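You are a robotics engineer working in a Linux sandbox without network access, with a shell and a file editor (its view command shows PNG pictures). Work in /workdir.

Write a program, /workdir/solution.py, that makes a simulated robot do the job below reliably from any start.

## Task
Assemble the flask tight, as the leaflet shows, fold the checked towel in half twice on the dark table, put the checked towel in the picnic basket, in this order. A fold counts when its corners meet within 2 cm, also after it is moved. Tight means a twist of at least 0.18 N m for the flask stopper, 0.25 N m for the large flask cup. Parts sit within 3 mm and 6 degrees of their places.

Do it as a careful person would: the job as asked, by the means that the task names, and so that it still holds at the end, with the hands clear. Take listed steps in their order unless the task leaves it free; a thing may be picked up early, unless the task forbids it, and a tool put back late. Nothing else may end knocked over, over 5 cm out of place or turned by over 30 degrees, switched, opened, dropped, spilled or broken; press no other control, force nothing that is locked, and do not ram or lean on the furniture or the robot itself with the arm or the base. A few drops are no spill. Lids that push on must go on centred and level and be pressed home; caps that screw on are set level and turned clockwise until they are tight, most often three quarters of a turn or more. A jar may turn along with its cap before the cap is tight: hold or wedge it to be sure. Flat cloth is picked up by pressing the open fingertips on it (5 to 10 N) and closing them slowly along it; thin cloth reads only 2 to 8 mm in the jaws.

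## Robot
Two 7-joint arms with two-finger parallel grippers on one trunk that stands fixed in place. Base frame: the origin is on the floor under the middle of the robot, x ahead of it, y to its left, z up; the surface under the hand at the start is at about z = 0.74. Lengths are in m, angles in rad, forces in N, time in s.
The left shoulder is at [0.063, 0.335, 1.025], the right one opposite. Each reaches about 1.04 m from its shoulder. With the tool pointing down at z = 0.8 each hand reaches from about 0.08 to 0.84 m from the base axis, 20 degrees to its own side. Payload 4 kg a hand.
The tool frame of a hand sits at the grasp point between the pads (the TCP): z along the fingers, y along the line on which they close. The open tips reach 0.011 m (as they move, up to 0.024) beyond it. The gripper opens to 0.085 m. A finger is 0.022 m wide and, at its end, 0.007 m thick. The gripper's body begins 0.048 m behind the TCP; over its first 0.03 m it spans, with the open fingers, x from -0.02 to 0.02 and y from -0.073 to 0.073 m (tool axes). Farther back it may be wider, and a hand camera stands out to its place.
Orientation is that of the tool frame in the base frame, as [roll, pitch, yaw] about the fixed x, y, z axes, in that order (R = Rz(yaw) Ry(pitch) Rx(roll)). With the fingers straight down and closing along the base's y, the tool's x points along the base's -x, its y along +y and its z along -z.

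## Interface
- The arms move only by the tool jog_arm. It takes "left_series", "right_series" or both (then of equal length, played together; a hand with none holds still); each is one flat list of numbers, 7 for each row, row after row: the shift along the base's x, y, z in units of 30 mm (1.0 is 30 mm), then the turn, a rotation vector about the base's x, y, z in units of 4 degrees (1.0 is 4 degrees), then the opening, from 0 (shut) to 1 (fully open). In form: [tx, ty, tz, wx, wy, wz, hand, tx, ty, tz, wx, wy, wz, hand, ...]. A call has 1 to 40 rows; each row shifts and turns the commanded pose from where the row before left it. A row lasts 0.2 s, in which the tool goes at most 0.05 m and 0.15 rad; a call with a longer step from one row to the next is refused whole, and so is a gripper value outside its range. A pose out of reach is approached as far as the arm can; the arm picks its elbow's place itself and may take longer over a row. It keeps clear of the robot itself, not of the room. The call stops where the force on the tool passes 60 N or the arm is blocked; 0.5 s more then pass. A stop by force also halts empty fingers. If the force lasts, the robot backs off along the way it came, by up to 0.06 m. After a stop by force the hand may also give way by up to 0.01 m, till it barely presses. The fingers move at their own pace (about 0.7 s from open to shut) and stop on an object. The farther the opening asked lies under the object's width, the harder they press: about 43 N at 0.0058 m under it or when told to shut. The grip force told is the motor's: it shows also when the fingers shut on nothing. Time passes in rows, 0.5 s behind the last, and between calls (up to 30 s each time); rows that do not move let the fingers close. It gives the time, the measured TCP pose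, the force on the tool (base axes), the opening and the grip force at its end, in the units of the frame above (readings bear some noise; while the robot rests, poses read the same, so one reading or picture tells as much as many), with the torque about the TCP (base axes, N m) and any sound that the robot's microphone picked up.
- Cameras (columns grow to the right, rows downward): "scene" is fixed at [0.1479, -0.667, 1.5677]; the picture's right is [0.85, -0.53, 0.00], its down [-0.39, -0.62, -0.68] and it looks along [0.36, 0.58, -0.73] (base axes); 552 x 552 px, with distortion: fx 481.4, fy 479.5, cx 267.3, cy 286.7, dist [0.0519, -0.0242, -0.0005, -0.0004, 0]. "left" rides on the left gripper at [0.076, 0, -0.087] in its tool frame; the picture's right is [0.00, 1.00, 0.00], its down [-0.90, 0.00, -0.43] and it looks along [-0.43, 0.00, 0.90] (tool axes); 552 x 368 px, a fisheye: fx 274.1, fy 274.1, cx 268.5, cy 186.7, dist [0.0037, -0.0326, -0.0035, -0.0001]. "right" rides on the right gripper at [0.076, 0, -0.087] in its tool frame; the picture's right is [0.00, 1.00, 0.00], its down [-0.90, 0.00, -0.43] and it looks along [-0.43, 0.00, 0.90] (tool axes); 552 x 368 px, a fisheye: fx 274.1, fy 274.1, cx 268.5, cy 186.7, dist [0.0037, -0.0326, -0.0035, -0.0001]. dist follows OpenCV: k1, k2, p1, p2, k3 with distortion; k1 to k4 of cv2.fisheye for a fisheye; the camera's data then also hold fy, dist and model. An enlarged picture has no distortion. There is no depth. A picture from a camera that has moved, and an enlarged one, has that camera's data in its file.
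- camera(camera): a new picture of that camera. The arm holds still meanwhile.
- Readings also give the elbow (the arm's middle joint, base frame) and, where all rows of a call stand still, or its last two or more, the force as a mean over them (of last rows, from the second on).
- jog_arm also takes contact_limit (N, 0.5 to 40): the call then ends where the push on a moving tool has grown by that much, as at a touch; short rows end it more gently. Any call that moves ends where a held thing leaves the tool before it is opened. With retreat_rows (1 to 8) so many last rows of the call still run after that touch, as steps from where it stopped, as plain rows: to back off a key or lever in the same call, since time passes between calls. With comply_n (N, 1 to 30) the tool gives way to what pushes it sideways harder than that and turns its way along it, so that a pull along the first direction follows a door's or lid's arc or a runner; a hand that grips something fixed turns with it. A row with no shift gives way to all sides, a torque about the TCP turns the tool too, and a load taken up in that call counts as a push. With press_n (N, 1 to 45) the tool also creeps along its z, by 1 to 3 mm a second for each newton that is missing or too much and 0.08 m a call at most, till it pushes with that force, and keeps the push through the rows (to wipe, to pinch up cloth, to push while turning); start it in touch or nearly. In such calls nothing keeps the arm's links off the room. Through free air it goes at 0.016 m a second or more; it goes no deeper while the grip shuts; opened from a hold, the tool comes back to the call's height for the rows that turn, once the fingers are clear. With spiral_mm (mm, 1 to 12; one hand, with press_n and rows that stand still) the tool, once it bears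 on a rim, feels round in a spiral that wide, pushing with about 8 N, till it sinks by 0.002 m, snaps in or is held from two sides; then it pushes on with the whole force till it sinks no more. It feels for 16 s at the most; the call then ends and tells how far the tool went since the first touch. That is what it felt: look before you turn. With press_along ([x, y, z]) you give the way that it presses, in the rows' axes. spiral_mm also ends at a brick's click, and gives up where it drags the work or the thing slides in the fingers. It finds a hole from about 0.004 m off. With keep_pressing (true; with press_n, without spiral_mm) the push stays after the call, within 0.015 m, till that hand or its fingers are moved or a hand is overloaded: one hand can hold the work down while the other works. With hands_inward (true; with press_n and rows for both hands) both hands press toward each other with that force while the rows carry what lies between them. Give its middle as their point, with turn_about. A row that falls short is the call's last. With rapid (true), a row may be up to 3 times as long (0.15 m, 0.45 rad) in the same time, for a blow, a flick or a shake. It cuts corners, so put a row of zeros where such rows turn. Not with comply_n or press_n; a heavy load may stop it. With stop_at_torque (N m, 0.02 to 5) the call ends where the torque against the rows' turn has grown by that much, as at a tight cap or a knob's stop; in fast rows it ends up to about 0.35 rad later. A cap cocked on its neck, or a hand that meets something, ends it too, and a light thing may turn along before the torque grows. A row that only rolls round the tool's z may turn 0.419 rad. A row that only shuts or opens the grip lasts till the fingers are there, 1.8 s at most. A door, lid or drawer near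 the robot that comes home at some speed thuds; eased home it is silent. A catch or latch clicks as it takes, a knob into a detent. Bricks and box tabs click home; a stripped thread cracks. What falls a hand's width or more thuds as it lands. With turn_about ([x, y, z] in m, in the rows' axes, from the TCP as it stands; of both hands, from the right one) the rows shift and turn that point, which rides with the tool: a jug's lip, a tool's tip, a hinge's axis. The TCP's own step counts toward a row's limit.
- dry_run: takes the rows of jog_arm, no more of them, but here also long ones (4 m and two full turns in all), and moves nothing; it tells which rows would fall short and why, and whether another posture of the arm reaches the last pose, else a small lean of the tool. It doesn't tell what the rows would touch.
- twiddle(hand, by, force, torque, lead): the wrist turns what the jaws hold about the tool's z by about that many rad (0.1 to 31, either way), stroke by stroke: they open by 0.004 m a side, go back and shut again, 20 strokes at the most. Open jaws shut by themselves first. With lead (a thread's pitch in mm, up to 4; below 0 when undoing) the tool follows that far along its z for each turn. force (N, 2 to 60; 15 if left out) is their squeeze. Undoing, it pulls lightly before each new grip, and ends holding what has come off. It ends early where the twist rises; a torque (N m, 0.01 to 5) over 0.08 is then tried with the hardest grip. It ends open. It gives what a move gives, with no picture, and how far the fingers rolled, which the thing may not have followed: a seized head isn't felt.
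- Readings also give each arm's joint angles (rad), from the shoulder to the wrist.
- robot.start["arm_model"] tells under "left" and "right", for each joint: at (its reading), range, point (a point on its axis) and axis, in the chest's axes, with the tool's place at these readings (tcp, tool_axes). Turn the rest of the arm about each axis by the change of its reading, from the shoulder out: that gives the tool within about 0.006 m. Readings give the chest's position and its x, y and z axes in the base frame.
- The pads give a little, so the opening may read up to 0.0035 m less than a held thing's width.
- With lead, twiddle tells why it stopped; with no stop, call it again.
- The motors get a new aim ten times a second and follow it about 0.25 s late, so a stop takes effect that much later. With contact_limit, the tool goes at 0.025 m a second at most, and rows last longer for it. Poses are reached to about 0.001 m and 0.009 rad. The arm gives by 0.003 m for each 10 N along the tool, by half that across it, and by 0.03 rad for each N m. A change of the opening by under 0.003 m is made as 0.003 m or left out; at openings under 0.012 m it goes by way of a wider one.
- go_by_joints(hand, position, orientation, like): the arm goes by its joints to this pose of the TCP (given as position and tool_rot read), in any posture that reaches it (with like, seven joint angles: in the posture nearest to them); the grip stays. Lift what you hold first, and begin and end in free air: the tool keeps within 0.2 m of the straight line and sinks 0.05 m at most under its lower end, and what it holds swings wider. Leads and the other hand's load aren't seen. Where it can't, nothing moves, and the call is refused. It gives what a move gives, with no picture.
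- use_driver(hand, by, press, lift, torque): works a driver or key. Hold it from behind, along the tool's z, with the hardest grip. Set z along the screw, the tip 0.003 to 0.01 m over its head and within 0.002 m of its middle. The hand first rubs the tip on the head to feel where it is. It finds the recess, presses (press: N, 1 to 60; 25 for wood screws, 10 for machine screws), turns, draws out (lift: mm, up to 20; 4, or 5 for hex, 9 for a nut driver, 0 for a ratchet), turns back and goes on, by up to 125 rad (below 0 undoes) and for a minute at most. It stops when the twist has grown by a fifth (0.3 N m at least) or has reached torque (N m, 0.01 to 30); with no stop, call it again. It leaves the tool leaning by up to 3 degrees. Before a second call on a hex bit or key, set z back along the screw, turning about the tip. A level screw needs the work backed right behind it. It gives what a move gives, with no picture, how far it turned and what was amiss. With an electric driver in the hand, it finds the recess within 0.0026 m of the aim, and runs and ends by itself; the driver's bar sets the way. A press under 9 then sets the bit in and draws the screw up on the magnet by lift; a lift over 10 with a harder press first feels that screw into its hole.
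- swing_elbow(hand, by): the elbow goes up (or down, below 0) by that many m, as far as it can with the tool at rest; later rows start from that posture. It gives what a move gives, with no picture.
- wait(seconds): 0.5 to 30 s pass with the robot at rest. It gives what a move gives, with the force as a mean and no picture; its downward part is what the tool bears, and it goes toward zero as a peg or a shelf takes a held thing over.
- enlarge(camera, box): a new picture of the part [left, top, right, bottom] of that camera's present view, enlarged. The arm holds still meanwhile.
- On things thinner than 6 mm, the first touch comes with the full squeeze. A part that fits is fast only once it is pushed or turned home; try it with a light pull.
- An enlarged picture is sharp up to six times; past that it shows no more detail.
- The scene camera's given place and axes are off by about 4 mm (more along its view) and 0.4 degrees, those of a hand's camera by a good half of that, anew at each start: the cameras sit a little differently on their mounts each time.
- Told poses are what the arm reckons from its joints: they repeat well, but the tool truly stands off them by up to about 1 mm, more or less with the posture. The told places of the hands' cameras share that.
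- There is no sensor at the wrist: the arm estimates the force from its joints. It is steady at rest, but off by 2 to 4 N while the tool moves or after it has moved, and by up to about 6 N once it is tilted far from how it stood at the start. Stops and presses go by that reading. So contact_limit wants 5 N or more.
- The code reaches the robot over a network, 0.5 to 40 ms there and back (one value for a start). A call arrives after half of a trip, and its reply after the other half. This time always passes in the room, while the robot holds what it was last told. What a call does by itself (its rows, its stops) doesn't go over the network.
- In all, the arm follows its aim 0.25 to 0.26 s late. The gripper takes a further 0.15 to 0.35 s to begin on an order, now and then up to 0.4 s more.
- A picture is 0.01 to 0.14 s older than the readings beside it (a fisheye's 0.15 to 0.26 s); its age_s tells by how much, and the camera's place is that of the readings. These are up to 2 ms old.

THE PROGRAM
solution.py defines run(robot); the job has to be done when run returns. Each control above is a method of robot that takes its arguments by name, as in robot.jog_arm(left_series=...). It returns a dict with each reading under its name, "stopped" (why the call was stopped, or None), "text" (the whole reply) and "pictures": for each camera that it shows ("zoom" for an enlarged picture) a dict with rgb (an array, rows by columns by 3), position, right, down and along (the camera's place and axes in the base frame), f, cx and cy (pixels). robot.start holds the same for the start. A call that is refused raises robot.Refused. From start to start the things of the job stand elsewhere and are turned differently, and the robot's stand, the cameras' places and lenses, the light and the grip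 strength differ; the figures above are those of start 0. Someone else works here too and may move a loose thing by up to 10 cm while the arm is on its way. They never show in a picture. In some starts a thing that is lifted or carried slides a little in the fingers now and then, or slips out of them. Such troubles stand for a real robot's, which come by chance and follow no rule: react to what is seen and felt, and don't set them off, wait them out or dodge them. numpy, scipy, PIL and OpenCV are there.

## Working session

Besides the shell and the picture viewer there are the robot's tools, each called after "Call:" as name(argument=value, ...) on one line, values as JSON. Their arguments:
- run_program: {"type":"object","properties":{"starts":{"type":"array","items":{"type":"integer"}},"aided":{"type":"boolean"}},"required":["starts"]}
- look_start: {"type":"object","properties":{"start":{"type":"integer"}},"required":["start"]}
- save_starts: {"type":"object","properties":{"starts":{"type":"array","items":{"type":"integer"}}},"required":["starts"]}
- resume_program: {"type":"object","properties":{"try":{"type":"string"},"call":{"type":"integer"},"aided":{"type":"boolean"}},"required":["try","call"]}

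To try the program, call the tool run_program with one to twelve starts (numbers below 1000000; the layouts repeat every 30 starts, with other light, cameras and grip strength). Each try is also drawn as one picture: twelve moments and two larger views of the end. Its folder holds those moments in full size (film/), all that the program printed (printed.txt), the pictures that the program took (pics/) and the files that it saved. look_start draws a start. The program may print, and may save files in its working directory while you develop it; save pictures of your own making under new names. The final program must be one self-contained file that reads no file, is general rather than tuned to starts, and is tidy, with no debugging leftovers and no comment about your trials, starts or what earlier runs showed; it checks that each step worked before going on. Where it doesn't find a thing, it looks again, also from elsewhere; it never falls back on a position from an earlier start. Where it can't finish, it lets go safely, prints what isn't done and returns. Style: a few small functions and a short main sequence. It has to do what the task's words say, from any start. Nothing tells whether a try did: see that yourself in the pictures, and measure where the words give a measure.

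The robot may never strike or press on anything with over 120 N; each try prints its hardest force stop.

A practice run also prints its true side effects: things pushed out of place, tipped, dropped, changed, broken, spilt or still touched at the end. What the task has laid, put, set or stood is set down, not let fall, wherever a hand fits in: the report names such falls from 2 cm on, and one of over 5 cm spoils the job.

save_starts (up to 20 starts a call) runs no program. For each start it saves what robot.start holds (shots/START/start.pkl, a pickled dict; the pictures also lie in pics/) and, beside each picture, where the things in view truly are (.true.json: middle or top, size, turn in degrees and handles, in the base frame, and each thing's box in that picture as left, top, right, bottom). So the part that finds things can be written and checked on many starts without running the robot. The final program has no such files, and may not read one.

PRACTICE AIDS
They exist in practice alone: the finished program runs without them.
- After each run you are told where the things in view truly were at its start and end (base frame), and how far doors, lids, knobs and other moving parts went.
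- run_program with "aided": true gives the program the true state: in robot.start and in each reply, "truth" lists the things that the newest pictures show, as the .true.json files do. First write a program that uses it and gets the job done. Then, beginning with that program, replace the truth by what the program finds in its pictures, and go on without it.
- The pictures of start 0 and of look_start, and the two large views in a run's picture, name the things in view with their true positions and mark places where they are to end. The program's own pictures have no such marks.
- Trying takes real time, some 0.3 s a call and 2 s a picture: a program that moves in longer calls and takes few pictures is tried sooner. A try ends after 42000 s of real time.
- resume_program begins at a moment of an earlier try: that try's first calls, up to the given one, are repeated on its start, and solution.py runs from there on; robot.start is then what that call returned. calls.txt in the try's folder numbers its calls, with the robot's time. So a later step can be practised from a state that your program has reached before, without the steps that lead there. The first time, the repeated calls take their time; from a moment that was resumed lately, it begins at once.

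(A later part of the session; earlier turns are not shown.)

```bash
cd /workdir && cat src/d_flask.py
```

```text
# ---------------------------------------------------------------- finding and carrying parts

Load = namedtuple("Load", "part hang")      # hang: the TCP's height above the part's foot
LEANS = (0, 0.2, 0.35, 0.5, 0.65)           # pitches that take a hand beyond its upright reach


def lens_over(point, attitude, distance=0.187):
    """Where the TCP stands when the hand camera is straight above this point."""
    return point + distance * UP - tool_axes(attitude) @ LENS


def measure(arm, thing):
    """The thing, placed exactly by its top face as seen from above; None if it doesn't stand upright about there."""
    part, top = thing.part, at(thing.xy, thing.part.height)
    picture = arm.close_up(top, part.rim + 0.016)
    centre, contrast = fit_rims(picture, top, rims_of(part), 0.009)
    face = sample(picture, (centre + max((part.hole + part.rim) / 2, part.rim - 0.003) * SPOKES)[None])
    unlike = np.percentile(stray(tones(face, arm.wood), part), 80)
    plain = np.arange(max(part.hole + 0.0014, 0.004), part.rim - 0.0014, 0.0002)
    rings = rim_contrast(picture, centre, plain).max() if len(plain) > 10 else 0
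    log("measure", part.name, part.height, (centre - top)[:2], "c", contrast / len(rims_of(part)), "u", unlike, "r", rings, "true", miss(arm, part.name, centre))
    if contrast < part.clear * len(rims_of(part)) or unlike > 0.65 or rings > 0.36 and thing.tilt != 0:
        return None
    return Thing((centre - arm.axes @ arm.lens_error)[:2], part)


def examine(arm, thing):
    """How a thing that was dropped stands or lies, as seen from above; None if it isn't about there."""
    picture = arm.close_up(at(thing.xy, thing.part.radius), extent(thing.part) + 0.03)
    merit, xy, tilt, toward = fit_silhouette(picture, arm.wood, thing.part, thing.xy)
    log("examine", thing.part.name, merit, xy, tilt, toward, V["fits"], tru(arm, thing.part.name))
    fallen = Thing(xy - (arm.axes @ arm.lens_error)[:2], thing.part, tilt, toward) if merit > 0.27 else None
    return measure(arm, fallen if fallen and tilt == UPSIDE_DOWN else thing) or fallen


def look_around(arm, table, thing, wide):
    """Likely places of a thing, from new pictures near where it was or over a wide stretch of the table."""
    views, name = [], thing.part.name
    for x in (table.front + 0.14, table.back - 0.14) if wide else thing.xy[:1]:
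        for sideways in (-0.3, -0.1, 0.1, 0.3) if wide else (-0.09, 0, 0.09):
            target = at((x, thing.xy[1] + sideways), 0)
            attitude = np.array([bearing(target - arm.shoulder) / 2, 0.2, 0])
            travel(arm, table, draw_in(arm, lens_over(target, attitude, 0.44), attitude), attitude, pause=3)
            views.append(arm.picture())

    def free(xy):
        return table.holds(xy) & (table.apart(xy, [name]) > 0.03) & (length(xy - thing.xy) < (0.6 if wide else 0.2))

    upright = candidates(thing.part, views, free)
    if thing.tilt == 0:
        return upright
    fallen = fallen_candidates(thing.part, views, free)
    return fallen[:1] + upright[:1] + fallen[1:] + upright[1:]


def locate(arm, table, name):
    """Look straight down on a thing and note how it stands; search for it if it isn't there."""
    last = table.things[name]
    for search in (None, "near", "wide", "wide"):
        for xy in look_around(arm, table, last, search == "wide") if search else [last.xy] * (last.tilt == 0):
            table.things[name] = guess = last._replace(xy=xy)
            top = at(xy, last.part.height)
            room, attitude = best_attitude(arm, table, lambda pose: [lens_over(top, pose)], arm.width, LEANS)
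            if room > 0:
                travel(arm, table, lens_over(top, attitude), attitude, pause=3)
                thing = measure(arm, guess) if last.tilt == 0 else examine(arm, guess)
                if thing:
                    table.things[name] = thing
                    return thing
        table.things[name] = last = last._replace(tilt=None) if search == "wide" else last
    raise Failure(f"the {name} is nowhere to be seen")


def grasp_point(thing, attitude):
    """Where the TCP stands to hold a thing by its top."""
    part = thing.part
    tips = at(thing.xy, max(part.height - part.hold, 0.002 + 0.011 * np.sin(attitude[1])))
    return tips - tip_reach(2 * part.waist) * tool_axes(attitude)[:, 2]


def open_width(part):
    return min(2 * part.waist + 0.022, JAWS)


def grasp_attitude(arm, table, thing, pitch=0, **choice):
    """The best attitude with this pitch in which the arm can take or leave a thing, or None."""
    def poses_of(attitude):
        return [grasp_point(thing, attitude) + lift * UP for lift in (0, 0.05)]

    room, attitude = best_attitude(arm, table, poses_of, open_width(thing.part), [pitch], [thing.part.name], **choice)
    return attitude if room > 0.003 else None


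def holds(arm):
    return abs(arm.opening - 2 * arm.load.part.waist) < 0.004


def pick(arm, table, thing, attitude):
    """Take hold of a thing that was just located."""
    name, grasp = thing.part.name, grasp_point(thing, attitude)
    arm.width = open_width(thing.part)
    travel(arm, table, grasp + (thing.part.hold + 0.012) * UP, attitude)
    if not arm.go(grasp + 0.001 * UP, contact_limit=9):
        raise Mishap(f"the fingers met something beside the {name}")
    arm.settle(grasp, attitude)
    arm.grip(0)
    arm.load = Load(thing.part, grasp[2] - TABLE)
    del table.things[name]
    show(arm, "picked " + name)
    if not holds(arm):
        raise Mishap(f"the fingers missed the {name}")


def let_go(arm):
    """Open the fingers and draw them up off the load."""
    part, arm.load = arm.load.part, None
    arm.grip(min(2 * part.waist + 0.016, JAWS))
    arm.go(arm.aim + (part.hold + 0.01) * UP)


def lower(arm, table, xy, attitude):
    """Carry the load to this place and lower it till it touches the table."""
    stand = grasp_point(Thing(xy, arm.load.part), attitude)
    travel(arm, table, stand + 0.025 * UP, attitude)
    arm.go(stand - 0.003 * UP, contact_limit=6)


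def put_down(arm, table, spots):
    """Stand the load on the first of these places that the arm can get to."""
    part = arm.load.part
    for xy in spots:
        attitude = grasp_attitude(arm, table, Thing(xy, part), arm.attitude[1])
        if attitude is not None:
            lower(arm, table, xy, attitude)
            table.things[part.name] = Thing(xy, part)
            return let_go(arm)
    raise Failure(f"there is no room for the {part.name}")


def turning_place(arm, table, name, pitches):
    """A free place, and a yaw with which the hand can swing through these pitches there."""
    for xy in table.spots(name, arm.aim[:2], 0.14)[::3]:
        for yaw in bearing(xy - arm.shoulder[:2]) + np.array([1.6, -1.6, 1.9, -1.9, 1.3, -1.3, 2.2, -2.2, 1, -1]):
            poses = [(at(xy, height), np.array([yaw, pitch, 0]))
                     for pitch in np.linspace(min(pitches), max(pitches), 5) for height in (0.025, 0.2)]
            if (all(arm.reaches(*pose) and arm.posture(*pose)[5] > 0.3 and abs(arm.posture(*pose)[6]) < 2.6 for pose in poses)
                    and hand_room(table, poses, JAWS) > 0.005):
                return xy, yaw
    raise Failure(f"there is no room to turn the {name} upright")


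def pad_point(height, pitch, width):
    """The point between the pads (tool axes) that takes a thing at this height; for a low one, their lower corner."""
    inset = min(0.011, (height - 0.002) / (np.cos(pitch) + abs(np.sin(pitch))))
    return np.array([np.clip(-pitch / 0.3, -1, 1) * (0.011 - inset), 0, tip_reach(width) - inset])


def tip_up(arm, shape, xy, tilt, pitches):
    """Take the part between the fingers anew at the first pitch, lift it, and set it down at the second."""
    width, height = 2 * shape.grip[0], grip_height(shape, tilt)
    first, second = (np.array([arm.attitude[0], pitch, 0]) for pitch in pitches)
    arm.grip(width + 0.008)
    play({arm: [(at(xy, height) - tool_axes(attitude) @ pad_point(height, attitude[1], width), attitude)
                for attitude in np.linspace(arm.attitude, first, 16)[1:]]})
    arm.grip(0)
    show(arm, "regripped")
    rested = at(xy, grip_height(shape, tilt - np.ptp(pitches))) - tool_axes(second) @ pad_point(height, first[1], width)
    above = at(rested, np.hypot(*shape.grip) + 0.035)
    if not holds(arm) or not (arm.go(above, step=0.02) and arm.go(above, second)):
        raise Mishap(f"the {arm.load.part.name} got away")
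    arm.go(rested - 0.003 * UP, contact_limit=7)
    show(arm, "tipped")


def stand_up(arm, table, thing):
    """Carry a fallen part to a roomy place and turn it upright there, in one or two strokes."""
    part, shape, tilt = thing.part, SHAPES[thing.part.name], thing.tilt
    top = part.height if tilt == UPSIDE_DOWN else grip_height(shape, tilt) + part.radius
    lump = part._replace(radius=max(part.radius, part.height / 2), waist=shape.grip[0], height=top,
                         hold=top - grip_height(shape, tilt) + 0.011)
    turns = [tilt] if tilt < UPSIDE_DOWN else [2.0] if part is SEAL else [LYING, LYING]
    step = 0.15 if tilt == UPSIDE_DOWN else 2 * np.pi if part.name == FLASK.name else np.pi
    attitude = grasp_attitude(arm, table, Thing(thing.xy, lump), yaws=thing.toward + np.arange(-2 * np.pi, 5, step))
    if attitude is None:
        raise Failure(f"the {part.name} lies where the hand cannot take it")
    forward = tilt == UPSIDE_DOWN or np.cos(attitude[0] - thing.toward) > 0
    pitches = turns[0] * np.array([-0.35, 0.65] if forward else [0.65, -0.35])
    pick(arm, table, Thing(thing.xy, lump), attitude)
    xy, yaw = turning_place(arm, table, part.name, pitches)
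    lower(arm, table, xy, np.array([yaw, 0, 0]))
    for done in range(len(turns)):
        tip_up(arm, shape, xy, tilt - sum(turns[:done]), pitches)
    arm.load, table.things[part.name] = None, Thing(xy, part, None)
    arm.grip(open_width(lump))
    arm.go(arm.aim - 0.06 * arm.axes[:, 2])
    arm.go(at(arm.aim, max(part.height + 0.05, 0.15)))
    arm.go(attitude=[yaw, 0, 0])


def find(arm, other, table, name):
    """Locate a thing with this arm, and get it upright if it has fallen over."""
    rest(other, table)
    for _ in range(5):
        if elbow_astray(arm) and not arm.load:
            rest(arm, table)
        thing = locate(arm, table, name)
        if thing.tilt == 0:
            return thing
        if arm.load:
            raise Mishap(f"the {name} has fallen over")
        nearer, farther = sorted((arm, other), key=lambda arm: length(thing.xy - arm.shoulder[:2]))
        rest(farther, table)
        stand_up(nearer, table, thing)
        rest(other, table)
    raise Failure(f"the {name} would not stand")


def move(arms, table, name, spots):
    """Carry a thing to the first of these places that one of the arms can bring it to."""
    arms = sorted(arms, key=lambda arm: length(table.things[name].xy - arm.shoulder[:2]))
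    thing = find(*arms, table, name)
    grasps = [(arm, grasp_attitude(arm, table, thing, pitch)) for pitch in LEANS for arm in arms]
    for xy in spots:
        for arm, attitude in grasps:
            if attitude is not None and grasp_attitude(arm, table, Thing(xy, thing.part), attitude[1]) is not None:
                if arm is not arms[0] and length(find(*arms[::-1], table, name).xy - thing.xy) > 0.008:
                    raise Mishap(f"the {name} was shifted")
                pick(arm, table, table.things[name], attitude)
                return put_down(arm, table, [xy])
    raise Failure(f"neither hand can move the {name}")


def recover(arms, table):
    """After a mishap: stand a held part on the table, or note where one was lost."""
    for arm in arms:
        if arm.load:
            part = arm.load.part
            if holds(arm):
                put_down(arm, table, table.spots(part.name, arm.aim[:2], 0.11))
            else:
                table.things[part.name] = Thing(arm.position[:2], part)
                let_go(arm)
            table.things[part.name] = Thing(table.things[part.name].xy, table.parts[part.name], None)


def persist(arms, table, step, *arguments):
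    """Do a step, starting it anew after each mishap."""
    for _ in range(6):
        try:
            recover(arms, table)
            return step(arms, table, *arguments)
        except Mishap as mishap:
            print(f"{mishap}; trying again")
            log("MISHAP", mishap); show(arms[0], "mishap"); show(arms[1], "mishap")
    raise Failure(f"{step.__name__} kept going wrong")


# ---------------------------------------------------------------- assembling the flask

def workable(arms, table, xy, margin=0.0):
    """Whether the first arm can build on a flask here while the second holds it from the side."""
    builder, holder = (length(xy - arm.shoulder[:2]) for arm in arms)
    return np.min([builder - 0.355, 0.605 - builder, holder - 0.725, 0.975 - holder,
                   table.grid.lookup(table.to_tall, xy) - 0.145, xy[..., 0] - table.front - 0.04], 0) > margin


def work_spots(arms, table):
    spots = table.spots(FLASK.name, table.things[FLASK.name].xy, 0.12)
    return spots[workable(arms, table, spots, 0.007)]


def share_roles(arms, table):
    """(builder, holder): the arm that can take more of the parts builds."""
    def merit(pair):
        within = sum(grasp_attitude(pair[0], table, table.things[part.name]) is not None for part in PARTS)
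        return len(work_spots(pair, table)) > 0, within

    return max((arms, arms[::-1]), key=merit)


def calibrate(arms, table):
    """Find the builder's camera's sideways error by looking at the flask from three sides."""
    arm, flask = arms[0], find(*arms, table, FLASK.name)
    top, equations, sightings = at(flask.xy, FLASK.height), [], []
    for turn in (-1.4, 0, 1.4):
        attitude = np.array([bearing(top - arm.shoulder) + turn, 0, 0])
        travel(arm, table, lens_over(top, attitude), attitude, pause=3)
        sightings.append(measure(arm, flask))
        equations.append(np.hstack([np.eye(2), arm.axes[:2, :2]]))
    if not all(sightings):
        raise Mishap("the flask went out of sight")
    solution, residue = np.linalg.lstsq(np.vstack(equations), np.hstack([seen.xy for seen in sightings]), rcond=None)[:2]
    log("calibrate", solution, np.sqrt(residue))
    if residue[0] > 0.001 ** 2:
        raise Mishap("the sightings of the flask disagree")
    arm.lens_error += np.append(solution[2:], 0)


def set_up(arms, table, apart):
    """Stand the flask where both arms can work on it, unless it is there and so far from the loose parts."""
    xy = table.things[FLASK.name].xy
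    if table.things[FLASK.name].tilt != 0 or not workable(arms, table, xy) or table.apart(xy, [FLASK.name]) < apart:
        move(arms, table, FLASK.name, work_spots(arms, table))


def in_hand(arm):
    """The edges on the load's top as the hand camera sees them, on a grid that is fixed in the hand."""
    part, hang = arm.load
    arm.go(pause=1)
    top = arm.position + arm.axes[:, 2] * (hang - part.height)
    cells = Grid([-part.rim - 0.008] * 2, [part.rim + 0.008] * 2, 0.0003).xy
    view = np.sqrt(sample(arm.close_up(top, part.rim + 0.012), top + cells @ arm.axes[:, :2].T))
    edges = np.sqrt(length(np.concatenate(np.gradient(cv2.GaussianBlur(view, (0, 0), 1.5), axis=(0, 1)), -1)))
    return edges, length(cells)


def slip(part, before, after):
    """How far the load's top has shifted between two sights of it in the hand."""
    (first, radius), (second, _), inner = before, after, (slice(20, -20),) * 2
    rims = np.min([np.abs(radius - rim) for rim in rims_of(part)], 0) < 0.005
    match = cv2.matchTemplate(second, np.float32((first - first[rims].mean()) * rims)[inner], cv2.TM_CCORR)
    log("slip", np.subtract(cv2.minMaxLoc(match)[3], 20) * 0.3)
    return 0.0003 * length(np.subtract(cv2.minMaxLoc(match)[3], 20))


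def take(arms, table, part):
    """The builder takes a part with its fingers upright, once it stands where that can be done."""
    builder = arms[0]
    if grasp_attitude(builder, table, table.things[part.name]) is None:
        spots = table.spots(part.name, table.things[FLASK.name].xy, 0.12)
        move(arms, table, part.name, (xy for xy in spots if grasp_attitude(builder, table, Thing(xy, part)) is not None))
    thing = find(*arms, table, part.name)
    attitude = grasp_attitude(builder, table, thing)
    if attitude is None:
        raise Mishap(f"the {part.name} got out of reach")
    pick(builder, table, thing, attitude)


def lower_onto(arm, xy, depth):
    """Lower the TCP over the flask, feeling for the way in if need be; True if it bears at that height."""
    for spiral in (0, 3):
        if spiral:
            arm.go(pause=2, press_n=8, spiral_mm=spiral)
            show(arm, "spiral")
            xy = arm.position[:2]
        touched = not arm.go(at(xy, depth - 0.012), pause=1, contact_limit=7)
        log("over seat", arm.position[2] - TABLE - depth, touched)
        if arm.position[2] - TABLE < depth + 0.003:
            return touched
    return False


def hold_flask(holder, table, xy):
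    """Take the flask by its sleeve from the side and press it to the table; returns the way back."""
    def approach(turn):
        attitude = np.array([bearing(xy - holder.shoulder[:2]) + turn, 1.35, 0])
        back = -np.append(heading(attitude[0]), 0)
        return [(at(xy, height) + out * back, attitude) for out, height in ((0.2, 0.37), (0.1, 0.115), (0, 0.092))]

    ways = [way for way in map(approach, (0, 0.15, -0.15, 0.3, -0.3)) if all(holder.reaches(*pose) for pose in way)]
    ways.sort(key=lambda way: -min(hand_room(table, way, JAWS, but=[FLASK.name]), 0.015))
    holder.grip(JAWS)
    way = next((way for way in ways if holder.swing(*way[0])), None)
    if way is None:
        raise Mishap("the second hand cannot reach the flask")
    holder.go(*way[1])
    holder.settle(*way[2])
    holder.grip(0)
    holder.go(pause=3, press_n=16, press_along=[0, 0, -1], keep_pressing=True)
    show(holder, "holding")
    return way[::-1]


def release_flask(holder, way):
    holder.go(holder.position + 0.0003 * UP)
    holder.grip(JAWS)
    for pose in way[1:]:
        holder.go(*pose)
    holder.swing(*rest_pose(holder))


def tighten(arm, part):
    """Screw the held part down its whole thread; True once a further stroke meets the full twist at its start."""
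    turned = 0
    for _ in range(4):
        reply = arm.call("twiddle", hand=arm.side, by=20, force=20, torque=TWISTS[part.name], lead=1000 * LEAD)
        arm.resync()
        arm.width = arm.opening
        turned += reply["fingers rolled"]
        show(arm, "twiddle"); log("   ", tru(arm, part.name))
        if "twist at the wrist rose" in reply["text"] and reply["fingers rolled"] < 1:
            return turned > 0.7 * 2 * np.pi * part.thread / LEAD
    return False


def mount(arms, table, part):
    """Take a part and seat it on the flask."""
    builder, holder = arms
    set_up(arms, table, 0.06)
    take(arms, table, part)
    hang, gripped = builder.load.hang, in_hand(builder)
    xy, flask = find(*arms, table, FLASK.name)[:2]
    if not workable(arms, table, xy):
        raise Mishap("the flask was shifted")
    if slip(part, gripped, in_hand(builder)) > 0.0015 or not holds(builder):
        raise Mishap(f"the {part.name} slid in the fingers")
    attitude = np.array([bearing(xy - builder.shoulder[:2]), 0, 0])
    travel(builder, table, at(xy, flask.height + hang + 0.025), attitude)
    builder.settle(at(xy, flask.height + hang + 0.01), attitude)
    if not lower_onto(builder, xy, max(part.seat + part.thread + hang, flask.height - PALM)):
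        builder.go(at(builder.aim, flask.height + hang + 0.02))
        raise Mishap(f"the {part.name} did not go on")
    if part is not SLEEVE:
        builder.go(pause=3, press_n=10)
    tight = True
    if part.thread:
        way = hold_flask(holder, table, builder.position[:2])
        tight = tighten(builder, part)
    let_go(builder)
    builder.go(at(builder.aim, max(flask.height, part.seat + part.height) + 0.04))
    if part.thread:
        release_flask(holder, way)
    if not tight:
        raise Failure(f"the {part.name} did not get tight")
    if part.seat + part.height > flask.height:
        table.parts[FLASK.name] = part._replace(name=FLASK.name, radius=FLASK.radius, height=part.seat + part.height)
        table.things[FLASK.name] = Thing(builder.position[:2], table.parts[FLASK.name])


def assemble(arms):
    """Build the flask up from its parts, in the leaflet's order; returns it as it stands then."""
    views = survey(arms)
    pickle.dump(views, open("survey.pkl", "wb"))
    table = Table(views)
    for part in (FLASK, *PARTS):
        places = candidates(part, views, lambda xy: table.holds(xy) & (table.apart(xy) > 0.035))
        table.things[part.name] = Thing(places[0] if places else np.array([table.front + 0.2, 0.2]), part)
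        log("first", part.name, np.round(V["scores"], 2), miss(arms[0], part.name, table.things[part.name].xy, True))
        table.wipe(table.things[part.name].xy, part.radius)
    arms = share_roles(arms, table)
    log("builder", arms[0].side)
    persist(arms, table, set_up, 0.1)
    persist(arms, table, calibrate)
    for part in PARTS:
        persist(arms, table, mount, part)
        log("mounted", part.name, arms[0].readings["clock"])
    flask = persist(arms, table, lambda arms, table: find(*arms, table, FLASK.name))
    rest_both(arms, table)
    return flask
```

```bash
cd /workdir && cat src/b_see.py
```

```text
def in_view(camera, points):
    """Which points a hand camera sees past its open fingers."""
    column, row = np.moveaxis(project(camera, points), -1, 0)
    u, v = (column - camera["cx"]) / camera["f"], (row - camera["cy"]) / camera["f"]
    return (np.hypot(u, v) < 0.93) & (row > 1) & (v < 0.5) & ((v < 0.11) | (np.abs(u) < 0.26))


def tones(rgb, wood):
    """Log lightness, redness and blueness, each against the table's colour."""
    red, green, blue = np.moveaxis(np.log((rgb + 4.0) / (wood + 4.0)), -1, 0)
    return np.stack([green, red - green, blue - green], -1).astype(np.float32)


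def wood_colour(camera):
    """The table's colour in this picture."""
    pixels = camera["rgb"][::3, ::3].reshape(-1, 3).astype(float) + 1
    red, green, blue = pixels.T
    brown = (red > 1.25 * green) & (red < 1.65 * green) & (green > 1.2 * blue) & (green < 1.7 * blue) & (red > 45)
    return np.median(pixels[brown] if brown.sum() > 200 else pixels, axis=0)


def blend(views, points, feature=lambda image: image):
    """The tones (or a feature of them) at a 2-d array of points, mostly from the pictures that look steeply on them."""
    total, weight = 0, 1e-9
    for view in views:
        rays = view["position"] - points
        share = (in_view(view, points) * (rays[..., 2] / length(rays)) ** 4)[..., None]
        total += share * feature(tones(sample(view, points), wood_colour(view)))
        weight += share
    return total / weight


def edginess(image):
    """The log strength of the clearest edge near each cell."""
    image = cv2.GaussianBlur(image * np.float32([0.6, 1.5, 1]), (0, 0), 1)
    edges = length(np.concatenate(np.gradient(image, axis=(0, 1)), -1))
    return np.log(cv2.dilate(edges, disc(2)) + 0.005)[..., None]


def annulus(inner, outer, pitch):
    """A filter that takes the mean between two radii."""
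    steps = np.arange(-round(outer / pitch) - 1, round(outer / pitch) + 2) * pitch
    radius = np.hypot(*np.meshgrid(steps, steps))
    weights = np.clip(np.minimum(radius - inner, outer - radius) / pitch + 0.5, 0, 1)
    return (weights / weights.sum()).astype(np.float32)


def disc(radius):
    return cv2.getStructuringElement(cv2.MORPH_ELLIPSE, (2 * radius + 1, 2 * radius + 1))


class Grid:
    """Square cells over a stretch of the table; the first index runs along x."""

    def __init__(self, low, high, pitch):
        self.low, self.pitch = np.array(low, float), pitch
        self.xy = np.stack(np.meshgrid(*(np.arange(a, b, pitch) for a, b in zip(low, high)), indexing="ij"), -1)
        self.shape = self.xy.shape[:2]

    def level(self, height):
        return np.dstack([self.xy, np.full(self.shape, TABLE + height)])

    def places(self, cells):
        """Where these cells lie, given in OpenCV's order."""
        return self.low + cells.reshape(-1, 2)[:, ::-1] * self.pitch

    def lookup(self, values, xy):
        index = np.moveaxis((np.asarray(xy)[..., :2] - self.low) / self.pitch, -1, 0)
        return ndimage.map_coordinates(values, index.reshape(2, -1), order=1, mode="nearest").reshape(index.shape[1:])


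def hull(mask):
    """The filled convex hull of a mask."""
    filled = np.zeros(mask.shape, np.uint8)
    if mask.any():
        cv2.fillConvexPoly(filled, cv2.convexHull(cv2.findNonZero(mask.astype(np.uint8))), 1)
    return filled > 0


def blobs(mask):
    """The connected pieces of a mask, largest first."""
    labels, count = ndimage.label(mask)
    sizes = np.bincount(labels.ravel())[1:]
    return [labels == index + 1 for index in np.argsort(-sizes)[:20]] if count else []


def morph(mask, operation, radius):
    return cv2.morphologyEx(mask.astype(np.uint8), operation, disc(radius)) > 0


def peaks(grid, score, least, count):
    """The places of the highest separate peaks of a score."""
    cells = np.argwhere((score == ndimage.maximum_filter(score, round(0.04 / grid.pitch))) & (score > least))
    cells = sorted(map(tuple, cells), key=lambda cell: -score[cell])[:count]
    V["scores"] = [score[cell] for cell in cells]
    return [grid.xy[cell] for cell in cells]


# ---------------------------------------------------------------- the flask's parts

# Sizes in m. radius: of the outline; waist: where the pads take it, so far (hold) under its top;
# hole, rim: radii of the top face; tone: that face's colour, as tones() gives it; clear: the least contrast of its rims;
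# seat: height of the part's foot in the finished flask; thread: how far it screws down to that.
Part = namedtuple("Part", "name radius waist hold hole rim height tone clear seat thread")
FLASK = Part("tea flask", 0.0303, 0.0234, 0.028, 0.0148, 0.0176, 0.162, (0.55, -0.32, 0.29), 0.5, 0.000, 0)
SLEEVE = Part("cork sleeve", 0.0303, 0.0303, 0.008, 0.0273, 0.0303, 0.060, (0.25, -0.04, -0.05), 0.25, 0.030, 0)
BAND = Part("grip band", 0.0303, 0.0303, 0.010, 0.0273, 0.0303, 0.018, (0.42, -0.08, -0.65), 0.3, 0.090, 0)
RING = Part("shoulder ring", 0.0282, 0.0282, 0.008, 0.0239, 0.0282, 0.010, (0.15, 0.20, -0.12), 0.3, 0.130, 0)
INFUSER = Part("leaf infuser", 0.0173, 0.0173, 0.005, 0.0109, 0.0173, 0.050, (0.70, -0.31, 0.31), 0.45, 0.120, 0)
SEAL = Part("stopper seal", 0.0174, 0.0174, 0.007, 0.0079, 0.0174, 0.012, (-0.30, 0.65, 0.23), 0.4, 0.167, 0)
STOPPER = Part("flask stopper", 0.0174, 0.0174, 0.011, 0, 0.0172, 0.023, (-0.15, -0.28, 0.29), 0.4, 0.170, 0.006)
SMALL_CUP = Part("small flask cup", 0.0222, 0.0222, 0.020, 0, 0.0219, 0.048, (0.95, -0.32, 0.28), 0.7, 0.150, 0)
LARGE_CUP = Part("large flask cup", 0.0270, 0.0270, 0.020, 0, 0.0267, 0.062, (0.20, -0.65, 0.14), 0.15, 0.140, 0.0045)
PARTS = (SLEEVE, BAND, RING, INFUSER, SEAL, STOPPER, SMALL_CUP, LARGE_CUP)
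TWISTS = {STOPPER.name: 0.3, LARGE_CUP.name: 0.4}       # N m; well over what counts as tight
LEAD = 0.003                                # pitch of both threads
TONE_WEIGHTS = np.array([0.4, 1.5, 1.0], np.float32)

# A part that has fallen over. hue: the redness and blueness of its side; light: the range of its lightness;
# profile: (radius, height) from the foot up; grip: the (radius, height) where it is taken;
# tilts: the angles from upright at which it may have come to rest.
Shape = namedtuple("Shape", "hue light profile grip tilts")
LYING, UPSIDE_DOWN = np.pi / 2, np.pi
SHAPES = {
    FLASK.name: Shape((-0.33, 0.14), (-3, 3), ((0.03, 0), (0.0267, 0.04), (0.0267, 0.13), (0.018, 0.162)),
                      (0.0267, 0.09), (LYING,)),
    SLEEVE.name: Shape((-0.02, -0.15), (-0.8, 3), ((0.0303, 0), (0.0303, 0.06)), (0.0303, 0.03), (LYING,)),
    BAND.name: Shape((-0.06, -0.7), (-0.8, 3), ((0.0303, 0), (0.0303, 0.018)), (0.0303, 0.009), (LYING,)),
    RING.name: Shape((0.22, -0.18), (-0.8, 3), ((0.0282, 0), (0.0282, 0.01)), (0.0282, 0.005), (LYING,)),
    INFUSER.name: Shape((-0.27, 0.23), (-3, 3), ((0.014, 0), (0.014, 0.042), (0.0173, 0.042), (0.0173, 0.05)),
                        (0.0173, 0.044), (LYING - 0.1, UPSIDE_DOWN)),
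    SEAL.name: Shape((0.6, 0.2), (-3, 0.3), ((0.0095, 0), (0.0095, 0.005), (0.0174, 0.005), (0.0174, 0.012)),
                     (0.0174, 0.007), (LYING, UPSIDE_DOWN)),
    STOPPER.name: Shape((-0.25, 0.24), (-3, -0.1), ((0.007, 0), (0.007, 0.007), (0.0174, 0.007), (0.0174, 0.023)),
                        (0.0174, 0.015), (0.6, LYING, UPSIDE_DOWN)),
    SMALL_CUP.name: Shape((-0.27, 0.22), (-0.3, 3), ((0.0222, 0), (0.0222, 0.048)), (0.0222, 0.024), (LYING, UPSIDE_DOWN)),
    LARGE_CUP.name: Shape((-0.6, 0.06), (-3, 3), ((0.027, 0), (0.027, 0.062)), (0.027, 0.031), (LYING, UPSIDE_DOWN))}


def rims_of(part):
    return [radius for radius in (part.hole, part.rim) if radius]


def stray(image, part):
    """How far these tones lie from that of the part's top."""
    return length((image - np.float32(part.tone)) * TONE_WEIGHTS)


def likeness(part, image, pitch):
    """For each cell of a level view in tones, how much it looks like the middle of the part's top."""
    def mean(values, inner, outer):
        return cv2.filter2D(values, -1, annulus(inner, outer, pitch))

    radius = 0.022 if part is FLASK else part.rim
    inner = part.hole + 0.0007 if part.hole else -1
    face = mean(image, inner, radius - 0.0007)
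    contrast = [length(face - mean(image, radius + 0.002, radius + 0.006))]
    if part.hole:
        contrast.append(length(face - mean(image, part.hole - 0.005, part.hole - 0.001)))
    contrast = np.minimum(np.mean(contrast, 0), 2 * np.min(contrast, 0)).clip(0, 0.6 if part.hole else 0.3)
    return contrast - 2 * mean(stray(image, part), inner, radius - 0.0007)


def candidates(part, views, on_table):
    """The likeliest places of an upright part in these hand pictures, best first."""
    grid = Grid((0.2, -0.8), (0.95, 0.85), 0.002)
    total, weight = np.zeros(grid.shape), np.zeros(grid.shape)
    points = grid.level(part.height)
    for view in views:
        row, column = ((view["position"][:2] - grid.low) / grid.pitch).astype(int)
        window = np.s_[max(row - 140, 0):row + 140, max(column - 130, 0):max(column + 130, 1)]
        seen = cv2.erode(in_view(view, points[window]).astype(np.uint8), disc(int(part.radius / grid.pitch)),
                         borderValue=0)
        rays = view["position"] - points[window]
        share = seen * (rays[..., 2] / length(rays)) ** 6
        total[window] += share * likeness(part, tones(sample(view, points[window]), wood_colour(view)), grid.pitch)
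        weight[window] += share
    return peaks(grid, np.where((weight > 0.05) & on_table(grid.xy), total / (weight + 1e-9), -9), -0.6, 3)


def hue_share(image, shape):
    """From 0 for the table to 1 where these tones are those of the part's side."""
    ratio = (image[..., 1] + 1j * image[..., 2]) / complex(*shape.hue)
    lit = (shape.light[0] < image[..., 0]) & (image[..., 0] < shape.light[1])
    return np.float32(lit * np.clip(2.2 * (ratio.real - 0.48), 0, 1) * np.clip(3 - 4.5 * np.abs(np.angle(ratio)), 0, 1))


def extent(part):
    """How far a part reaches from its middle."""
    return np.hypot(part.radius, part.height / 2)


def fallen_candidates(part, views, on_table):
    """The likeliest places of a part that may lie any way up, best first."""
    grid, blur = Grid((0.2, -0.8), (0.95, 0.85), 0.003), extent(part) / 0.006
    share = hue_share(blend(views, grid.level(part.radius)), SHAPES[part.name])
    score = ndimage.gaussian_filter(share, blur) - ndimage.gaussian_filter(share, 2 * blur)
    return peaks(grid, score * on_table(grid.xy), 0.06, 3)


def grip_height(shape, tilt):
    """How high above the table a part's grip lies when it rests at this tilt."""
    return max(radius * np.sin(tilt) - (height - shape.grip[1]) * np.cos(tilt) for radius, height in shape.profile)


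def silhouette(lens, grid, shape, grip, tilt, toward):
    """The cells of the table that a part hides from the lens, with its grip at this point and tilted that way."""
    axes = Rotation.from_euler("ZY", [toward, tilt]).as_matrix()
    rays = np.array([grip + (radius * SPOKES + (height - shape.grip[1]) * UP) @ axes.T - lens
                     for radius, height in shape.profile])
    circles = ((lens + rays * (TABLE - lens[2]) / rays[..., 2:])[..., 1::-1] - grid.low[::-1]) / grid.pitch
    mask = np.zeros(grid.shape, np.uint8)
    for pair in zip(circles, circles[1:]):
        cv2.fillConvexPoly(mask, cv2.convexHull(np.int32(16 * np.vstack(pair))), 1, shift=4)
    return mask > 0


def fit_silhouette(camera, wood, part, xy):
    """(merit, xy of the grip, tilt, toward) for the resting pose near xy that best explains a close-up."""
    shape, lens, play_cells = SHAPES[part.name], camera["position"], 30
    grid = Grid(xy - 1.3 * extent(part) - 0.035, xy + 1.3 * extent(part) + 0.035, 0.0007)
    share = hue_share(tones(sample(camera, grid.level(0), cv2.blur(camera["rgb"], (3, 3))), wood), shape)
    fits = []
    for tilt in shape.tilts:
        height = grip_height(shape, tilt)
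        for toward in np.arange(1 if tilt == UPSIDE_DOWN else 48) * np.pi / 24:
            grip = xy + (shape.grip[1] - shape.profile[-1][1] / 2) * np.sin(tilt) * heading(toward)
            mask = silhouette(lens, grid, shape, at(grip, height), tilt, toward)[(slice(play_cells, -play_cells),) * 2]
            inner, outer = mask & ~morph(mask, cv2.MORPH_ERODE, 4), morph(mask, cv2.MORPH_DILATE, 4) & ~mask
            response = cv2.matchTemplate(share, np.float32(inner / inner.sum() - outer / outer.sum()), cv2.TM_CCORR)
            shift = (np.array(cv2.minMaxLoc(response)[3][::-1]) - play_cells) * grid.pitch
            fits.append((response.max(), grip + shift * (1 - height / (lens[2] - TABLE)), tilt, toward))
    V["fits"] = [(round(max(f[0] for f in fits if f[2] == t), 2), round(t, 1)) for t in shape.tilts]
    return max(fits, key=lambda fit: fit[0])
```

```bash
cd /workdir && sed -i '/pickle.dump((table, zone)/d' src/g_main.py && cat src/e_cloth.py
```

```text
# ---------------------------------------------------------------- seeing the towel

LONG, SHORT = 0.43, 0.313                   # the towel's sides
CHECK = 0.0391                              # the period of its checks
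Zone = namedtuple("Zone", "far y")          # where the towel is worked on: its far limit and its middle


def look_down(arms, table, zone):
    """Pictures from these hands, high over the near and the far part of the zone, so that no glare is in all."""
    for arm in arms:
        arm.width = JAWS
    follow({arm: [(draw_in(arm, at(arm.aim, max(arm.aim[2] - TABLE, 0.2)), arm.attitude), arm.attitude)]
            for arm in arms}, step=0.045)
    views, apart = [], 0.17 * (len(arms) - 1)
    for ahead, pitch in ((0.08, 0.4), (0.25, 0)):
        attitude = np.array([0, pitch, 0])
        places = {arm: lens_over(at((table.front + ahead, zone.y - apart * arm.winding), 0), attitude, 0.42) for arm in arms}
        follow({arm: [(draw_in(arm, place, attitude), attitude)] for arm, place in places.items()}, step=0.045, pause=3)
        views += [arm.picture() for arm in arms]
    for arm in arms:
        if elbow_astray(arm):
            log("elbow reset", arm.side, arm.read("joint angles"))
            arm.swing(arm.aim, arm.attitude)
    return views


def local_mean(values, cells, blur):
    """Around each cell of a grid, the mean of the values in the chosen cells."""
    return ndimage.gaussian_filter(values * cells, blur) / (ndimage.gaussian_filter(1.0 * cells, blur) + 1e-9)


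def checked_cells(light, red, blue, allowed):
    """The largest patch of cells that lie between cream squares in most of these level views."""
    seen = ~light.mask
    paler = ndimage.gaussian_filter(red.data, (0, 7, 7)) - ndimage.gaussian_filter(red.data, (0, 1, 1))
    cream = ((red < -0.15) & (paler > 0.04) & (red + blue < 0.03) & (light > -1.1)).filled(False) & allowed
    checked = [morph(morph(squares, cv2.MORPH_OPEN, 1), cv2.MORPH_CLOSE, 11) for squares in cream]
    pieces = blobs(morph(np.sum(checked & seen, 0) > 0.55 * seen.sum(0), cv2.MORPH_OPEN, 2))
    if not pieces or pieces[0].sum() < 1000:
        raise Mishap("the towel is not to be seen")
    return ndimage.binary_fill_holes(pieces[0])


def towel_cells(light, red, blue, on_table):
    """The checked cells and all up to the rim round them, in a blend of tones that evens out checks and glare."""
    wicker = morph(np.ma.median(red + blue, 0).filled(0) < -0.25, cv2.MORPH_OPEN, 5)
    foreign = morph(wicker, cv2.MORPH_DILATE, 2) | light.mask.all(0)
    core = checked_cells(light, red, blue, on_table & ~foreign)
    outside = foreign | ~morph(core, cv2.MORPH_DILATE, 18)
    blend = cv2.GaussianBlur(np.ma.median(light - 1.3 * blue - 0.5 * red, 0).filled(-1), (0, 0), 0.7)
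    wood = local_mean(blend, on_table & ~foreign & ~morph(core, cv2.MORPH_DILATE, 11), 12)
    bright = blend > np.maximum(wood + 0.2, (wood + local_mean(blend, core, 12)) / 2)
    inside = blobs(morph(core | bright & ~outside, cv2.MORPH_ERODE, 1))[0]
    image = cv2.merge([np.uint8(np.clip(100 + 120 * blend, 0, 255))] * 3)
    cells = cv2.watershed(image, np.int32(np.where(inside, 2, outside))) == 2
    return ndimage.binary_fill_holes(blobs(morph(morph(cells, cv2.MORPH_CLOSE, 2), cv2.MORPH_OPEN, 1))[0])


class Outline:
    """The towel as seen from above: the cells that it covers, and which way its checks run."""

    def __init__(self, views, table, zone):
        self.grid = grid = Grid((table.front - 0.04, zone.y - 0.62), (table.front + 0.46, zone.y + 0.45), 0.002)
        points = grid.level(0.003)
        x = grid.xy[..., 0]
        seen = np.array([in_view(view, points) for view in views]) & (x > table.front - 0.02) & (x < zone.far)
        layers = [tones(cv2.blur(sample(view, points), (2, 2)), wood_colour(view)) for view in views]
        light, red, blue = (np.ma.array(tone, mask=~seen) for tone in np.moveaxis(layers, -1, 0))
        self.mask = towel_cells(light, red, blue, x > table.front + 0.008)
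        self.handy = (x > table.front + 0.03) & (x < zone.far - 0.05) & (table.grid.lookup(table.to_clutter, grid.xy) > 0.035)
        self.area = self.mask.sum() * grid.pitch ** 2
        self.depth = (ndimage.distance_transform_edt(self.mask) - ndimage.distance_transform_edt(~self.mask)) * grid.pitch
        checks = red.mean(0).filled(0)
        checks = (checks - checks[self.mask].mean()) * self.mask
        waves = {angle: np.exp(2j * np.pi / CHECK * grid.xy @ heading(angle)) for angle in np.arange(12) * np.pi / 12}
        self.grain = sum(np.exp(4j * angle) * np.abs(ndimage.gaussian_filter(checks * wave, 10)) ** 2
                         for angle, wave in waves.items())
        self.clear = 0.3 * np.percentile(np.abs(self.grain[self.mask]), 90)
        cells = cv2.findNonZero(self.mask.astype(np.uint8))
        self.vertices = grid.places(cv2.approxPolyDP(cv2.convexHull(cells), 4, True))
        box = grid.places(cv2.boxPoints(cv2.minAreaRect(cells)))
        self.centre = box.mean(0)
        self.ahead = max(box - np.roll(box, 1, 0), key=lambda side: side[0] / length(side))
        self.ahead /= length(self.ahead)
        self.left = heading(bearing(self.ahead) + np.pi / 2)
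        self.size = np.ptp(box @ np.transpose([self.ahead, self.left]), axis=0)
        self.folded = 0.88 * self.size.prod() < self.area < 0.56 * LONG * SHORT

    def edge(self, start, direction):
        """Where a ray from this place leaves the towel."""
        across = np.multiply.outer(np.linspace(-0.02, 0.02, 11), heading(bearing(direction) + np.pi / 2))
        rays = start + across[:, None] + np.multiply.outer(np.arange(0.0005, 0.3, 0.001), direction)
        return start + direction * 0.001 * np.median((self.grid.lookup(self.depth, rays) > 0).sum(1))

    def chord(self, through, direction):
        """How wide the towel is along this line."""
        return length(self.edge(through, direction) - self.edge(through, -direction))

    def inside(self, xy, inset):
        """The place nearest to this one that lies so far inside the towel, and where a hand can pinch it."""
        places = self.grid.xy[(self.depth >= min(inset, self.depth.max())) & self.handy]
        if not len(places):
            return self.inside(xy, inset - 0.01) if inset > 0.01 else xy
        return places[np.argmin(length(places - xy))]

    def along_checks(self, places, angle):
        """From 1 where clear checks run at this angle, over 0 where they are blurred, to -1 where they cross it."""
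        grain = self.grid.lookup(self.grain, places)
        return np.mean(np.cos(np.angle(grain) - 4 * angle) * np.minimum(np.abs(grain) / self.clear, 1))

    def corner_likeness(self, vertex):
        """How much a vertex looks like one of the towel's own corners, from 0 to 1."""
        offsets = self.grid.xy[self.mask] - vertex
        offsets = offsets[(length(offsets) < 0.07) & (length(offsets) > 0.025)]
        spread = len(offsets) * self.grid.pitch ** 2 / (0.07 ** 2 - 0.025 ** 2) * 2
        inward = bearing(offsets.sum(0))
        squareness = 1 - abs(spread - 1.62) / 0.7
        return max(squareness, 0) * max(self.along_checks(vertex + 0.05 * heading(inward), inward + np.pi / 4), 0)

    def hem_likeness(self, first, second):
        """How much the line between two vertices looks like a long hem, by its length, course, checks and ends."""
        span, angle, line = length(second - first), bearing(second - first), np.linspace(first, second, 13)[2:-2]
        astray = np.mean(np.abs(self.grid.lookup(self.depth, line)))
        beside = line + 0.025 * self.inward(first, second)
        hem = max(self.along_checks(beside, angle), 0) * max(1 - astray / 0.025, 0)
        ends = [self.corner_likeness(vertex) for vertex in (first, second)]
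        short = min(ends) * (abs(span - SHORT) < 0.02)
        return hem * (1.6 * min(span / LONG, 1) - 2 * short) + 0.8 * sum(ends) - abs(span - LONG) / 0.25

    def inward(self, first, second):
        """The direction from the line between two vertices into the towel."""
        across = heading(bearing(second - first) + np.pi / 2)
        return across if across @ (self.centre - first) > 0 else -across

    def corner(self, end, side):
        """Where the near (-1) or far (1) edge meets the left (1) or right (-1) one, and how far the cloth stays from there."""
        outward = end * self.ahead, side * self.left
        cells = self.grid.xy[self.mask]
        inner = cells[np.argmax(cells @ sum(outward))] - 0.045 * sum(outward)
        xy = sum(self.edge(inner, direction) for direction in outward) - inner
        return xy, -float(self.grid.lookup(self.depth, xy))


def see_towel(arms, table, zone):
    views = look_down(arms, table, zone)
    outline = Outline(views, table, zone)
    record(arms, views, table, zone, outline)
    return outline


# ---------------------------------------------------------------- handling cloth

BITE = 0.05                                 # how much cloth a pinch gathers
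ABREAST = -np.pi / 2                        # bearing from the left hand to the right one when they are side by side
TILTS = sorted(((pitch, roll) for pitch in np.arange(-0.9, 1, 0.1) for roll in np.arange(-0.9, 1, 0.1)),
               key=lambda tilt: np.hypot(*tilt))[:250]


def tips_of(arm):
    return arm.position + tip_reach(arm.width) * arm.axes[:, 2]


def stance(arm, table, tips, yaw, pitch=0, roll=0):
    """The pose that puts the shut fingertips at this point, as near to this attitude as can be, or None."""
    for turn in (0, 0.3, -0.3, 0.7, -0.7, 1.2, -1.2):
        for tilt in TILTS:
            attitude = np.array([yaw + turn, pitch + tilt[0], roll + tilt[1]])
            position = tips + 0.011 * abs(np.sin(attitude[1])) * UP - tip_reach(0) * tool_axes(attitude)[:, 2]
            if (arm.reaches(position, attitude) and arm.posture(position, attitude)[5] > 0.2
                    and hand_room(table, [(position, attitude)], BITE) > 0.003):
                return position, attitude
    return None


def follow(routes, step=0.03, pause=0, **options):
    """Lead the arms through their poses in step with each other; True if they got to the end."""
    paths = {arm: [(arm.aim, arm.attitude)] for arm in routes}
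    for goals in zip(*routes.values()):
        if any(goal is None for goal in goals):
            raise Mishap("the towel is out of reach")
        count = max(len(arm.line(*goal, step, start=paths[arm][-1])) for arm, goal in zip(routes, goals))
        for arm, goal in zip(routes, goals):
            paths[arm] += arm.line(*goal, count=count, start=paths[arm][-1])
    return play({arm: poses[1:] + poses[-1:] * pause for arm, poses in paths.items()}, **options)


def lift(arms, height, **options):
    return follow({arm: [(arm.aim + height * UP, arm.attitude)] for arm in arms}, **options)


def arms_gap(poses):
    """The least distance between the middle lines of the two forearms and hands in these poses."""
    lines = []
    for arm, (position, attitude) in poses.items():
        along = tool_axes(attitude)[:, 2]
        wrist, lean = position - 0.31 * along, arm.posture(position, attitude)[1]
        elbow = arm.shoulder + UPPER * np.append(np.sin(lean) * heading(bearing(wrist - arm.shoulder)), np.cos(lean))
        lines.append(np.vstack([np.linspace(elbow, wrist, 9), np.linspace(wrist, position - 0.1 * along, 6)]))
    return length(lines[0][:, None] - lines[1]).min()


def holding(arms, least=0.0012):
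    return [arm for arm in arms if arm.width == 0 and arm.opening > least]


def squeeze(arm):
    """Give the order to shut anew if the fingers have stalled before they press."""
    if arm.read("finger_force") < 20:
        arm.grip(0.0035)
        arm.grip(0)


def gather(poses, bite):
    """Press the open fingertips on the cloth, close them along it and lift it a little."""
    for arm in poses:
        if arm.width == 0:
            arm.go(poses[arm][0] + 0.004 * UP)
        arm.width = bite
    follow({arm: [(position + height * UP, attitude) for height in (0.03, 0.008)]
            for arm, (position, attitude) in poses.items()}, pause=2)
    widths = [bite] * 5 + [*np.arange(bite - 0.006, 0.002, -0.006), 0, 0, 0]
    rows = [float(value) for width in widths for value in (0, 0, 0, 0, 0, 0, width / JAWS)]
    next(iter(poses)).call("jog_arm", **{f"{arm.side}_series": rows for arm in poses},
                           press_n=9, press_along=[0, 0, -1])
    for arm in poses:
        arm.width = 0
        arm.resync()
    lift(poses, 0.004, pause=2)
    for arm in poses:
        squeeze(arm)
    lift(poses, 0.016, step=0.015, pause=1)
    st(poses, "lifted %d" % (1000 * bite))


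def approach(poses):
    """Bring the hands over their poses, each from its own side."""
    if any(pose is None for pose in poses.values()):
        raise Mishap("the towel is out of reach")
    for arm in poses:
        arm.width = BITE
    if not follow({arm: [(draw_in(arm, position + [0, -0.07 * arm.winding, 0.17], attitude), attitude),
                         (position + 0.06 * UP, attitude)] for arm, (position, attitude) in poses.items()}, step=0.045):
        raise Mishap("the hands were stopped on their way to the towel")


def pinch(poses, bite=BITE, least=0.0012):
    """Pinch the cloth under the hands; one that gets less than it should tries a wider bite."""
    for wider in (0, 0.005, 0.012, 0.02):
        gather({arm: pose for arm, pose in poses.items() if not holding([arm], least)}, bite + wider)
        if holding(poses, 0.015):
            break
        if len(holding(poses, least)) == len(poses):
            return
    release(list(poses), 0.035)
    raise Mishap("the fingers did not get the towel")


def release(arms, width=0.022):
    if not arms:
        return
    for arm in arms:
        arm.width = width
    lift(arms, 0)
    follow({arm: [(arm.aim - 0.07 * arm.axes[:, 2], arm.attitude)] for arm in arms}, step=0.02)


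class Carrier:
    """Two hands that hold the towel between them and turn with it."""

    def __init__(self, arms, table):
        self.arms, self.table, self.tilts = arms, table, np.zeros((2, 2))
        self.yaws = [arm.attitude[0] - self.axis for arm in arms]
        self.span = self.distance

    @property
    def middle(self):
        return np.mean([tips_of(arm)[:2] for arm in self.arms], 0)

    @property
    def distance(self):
        return length(tips_of(self.arms[1]) - tips_of(self.arms[0]))

    @property
    def axis(self):
        return ABREAST + wrap(bearing(tips_of(self.arms[1]) - tips_of(self.arms[0])) - ABREAST)

    def keep_pitches(self):
        self.tilts[:, 0] = [arm.attitude[1] for arm in self.arms]

    def go(self, stations, **options):
        """Lead the hands through (middle, height, axis) stations; True if they got to the end."""
        return follow({arm: [stance(arm, self.table, at(middle + side * self.span * heading(axis), height),
                                    yaw + axis, *tilt) for middle, height, axis in stations]
                       for arm, side, yaw, tilt in zip(self.arms, (-0.5, 0.5), self.yaws, self.tilts)}, **options)

    def carry(self, stations, **options):
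        if not self.go(stations, **options) or len(holding(self.arms)) < 2:
            raise Mishap("the towel did not follow both hands")

    def stretch(self, zone):
        """Lift the towel over the zone and draw the hands apart till it is taut."""
        over = np.array([self.table.front + 0.13, zone.y])
        self.span -= 0.01
        if self.span < SHORT:
            self.keep_pitches()
        self.carry([(self.middle, 0.2, (self.axis + ABREAST) / 2), (over, 0.38, ABREAST)], step=0.04)
        self.span = 0.53
        self.go([(over, 0.38, ABREAST)], contact_limit=5)
        self.span = self.distance - 0.008
        st(self.arms, f"taut {self.span:.3f}")

    def lay(self, y, hang, end, height=0.004):
        """Let the towel hang before the table and draw it up over the edge, which smooths it, as far as x = end."""
        front = self.table.front
        before = max(front - 0.07, (front + STAND) / 2)
        stations = [(np.array([x, y]), z, ABREAST) for x, z in (
            (before, hang + 0.02), (before, 0.42 * hang), (front - 0.02, 0.36 * hang), (front + 0.06, 0.05),
            (end - 0.03, height + 0.02), (end, height))]
        self.carry(stations[:1], pause=4)
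        self.carry(stations[1:])

    def lay_sideways(self, zone, turn):
        """Turn the towel so far and draw it out from right to left, with the hands leaning apart."""
        x, axis = min(self.table.front + 0.18, zone.far - 0.035 - self.span / 2), ABREAST + turn
        for arm, yaw, tilt in zip(self.arms, self.yaws, self.tilts):
            tilt += [heading(yaw + axis + side) @ [0.3, 0.5 * arm.winding] for side in (0, np.pi / 2)]
        self.carry([(np.array([x - 0.03, zone.y - 0.1]), 0.47, axis - turn / 2), (np.array([x, zone.y - 0.25]), 0.47, axis)], pause=3)
        self.carry([(np.array([x, zone.y + y]), z, axis) for y, z in ((-0.13, 0.3), (0, 0.17), (0.12, 0.05), (0.22, 0.008))])


def trail(arm, other, table, zone):
    """Lay the towel out with one hand, from that arm's side of the zone to the other."""
    rest(other, table)
    x = table.front + 0.16
    stations = [(tips_of(arm), 0.25)] + [((x, zone.y + arm.winding * y), z) for y, z in
                                         ((-0.2, 0.46), (-0.1, 0.4), (0.17, 0.06), (0.24, 0.015))]
    follow({arm: [stance(arm, table, at(xy, z), bearing(xy[:2] - arm.shoulder[:2])) for xy, z in stations]}, step=0.04)
    release([arm])
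    rest(arm, table)
```

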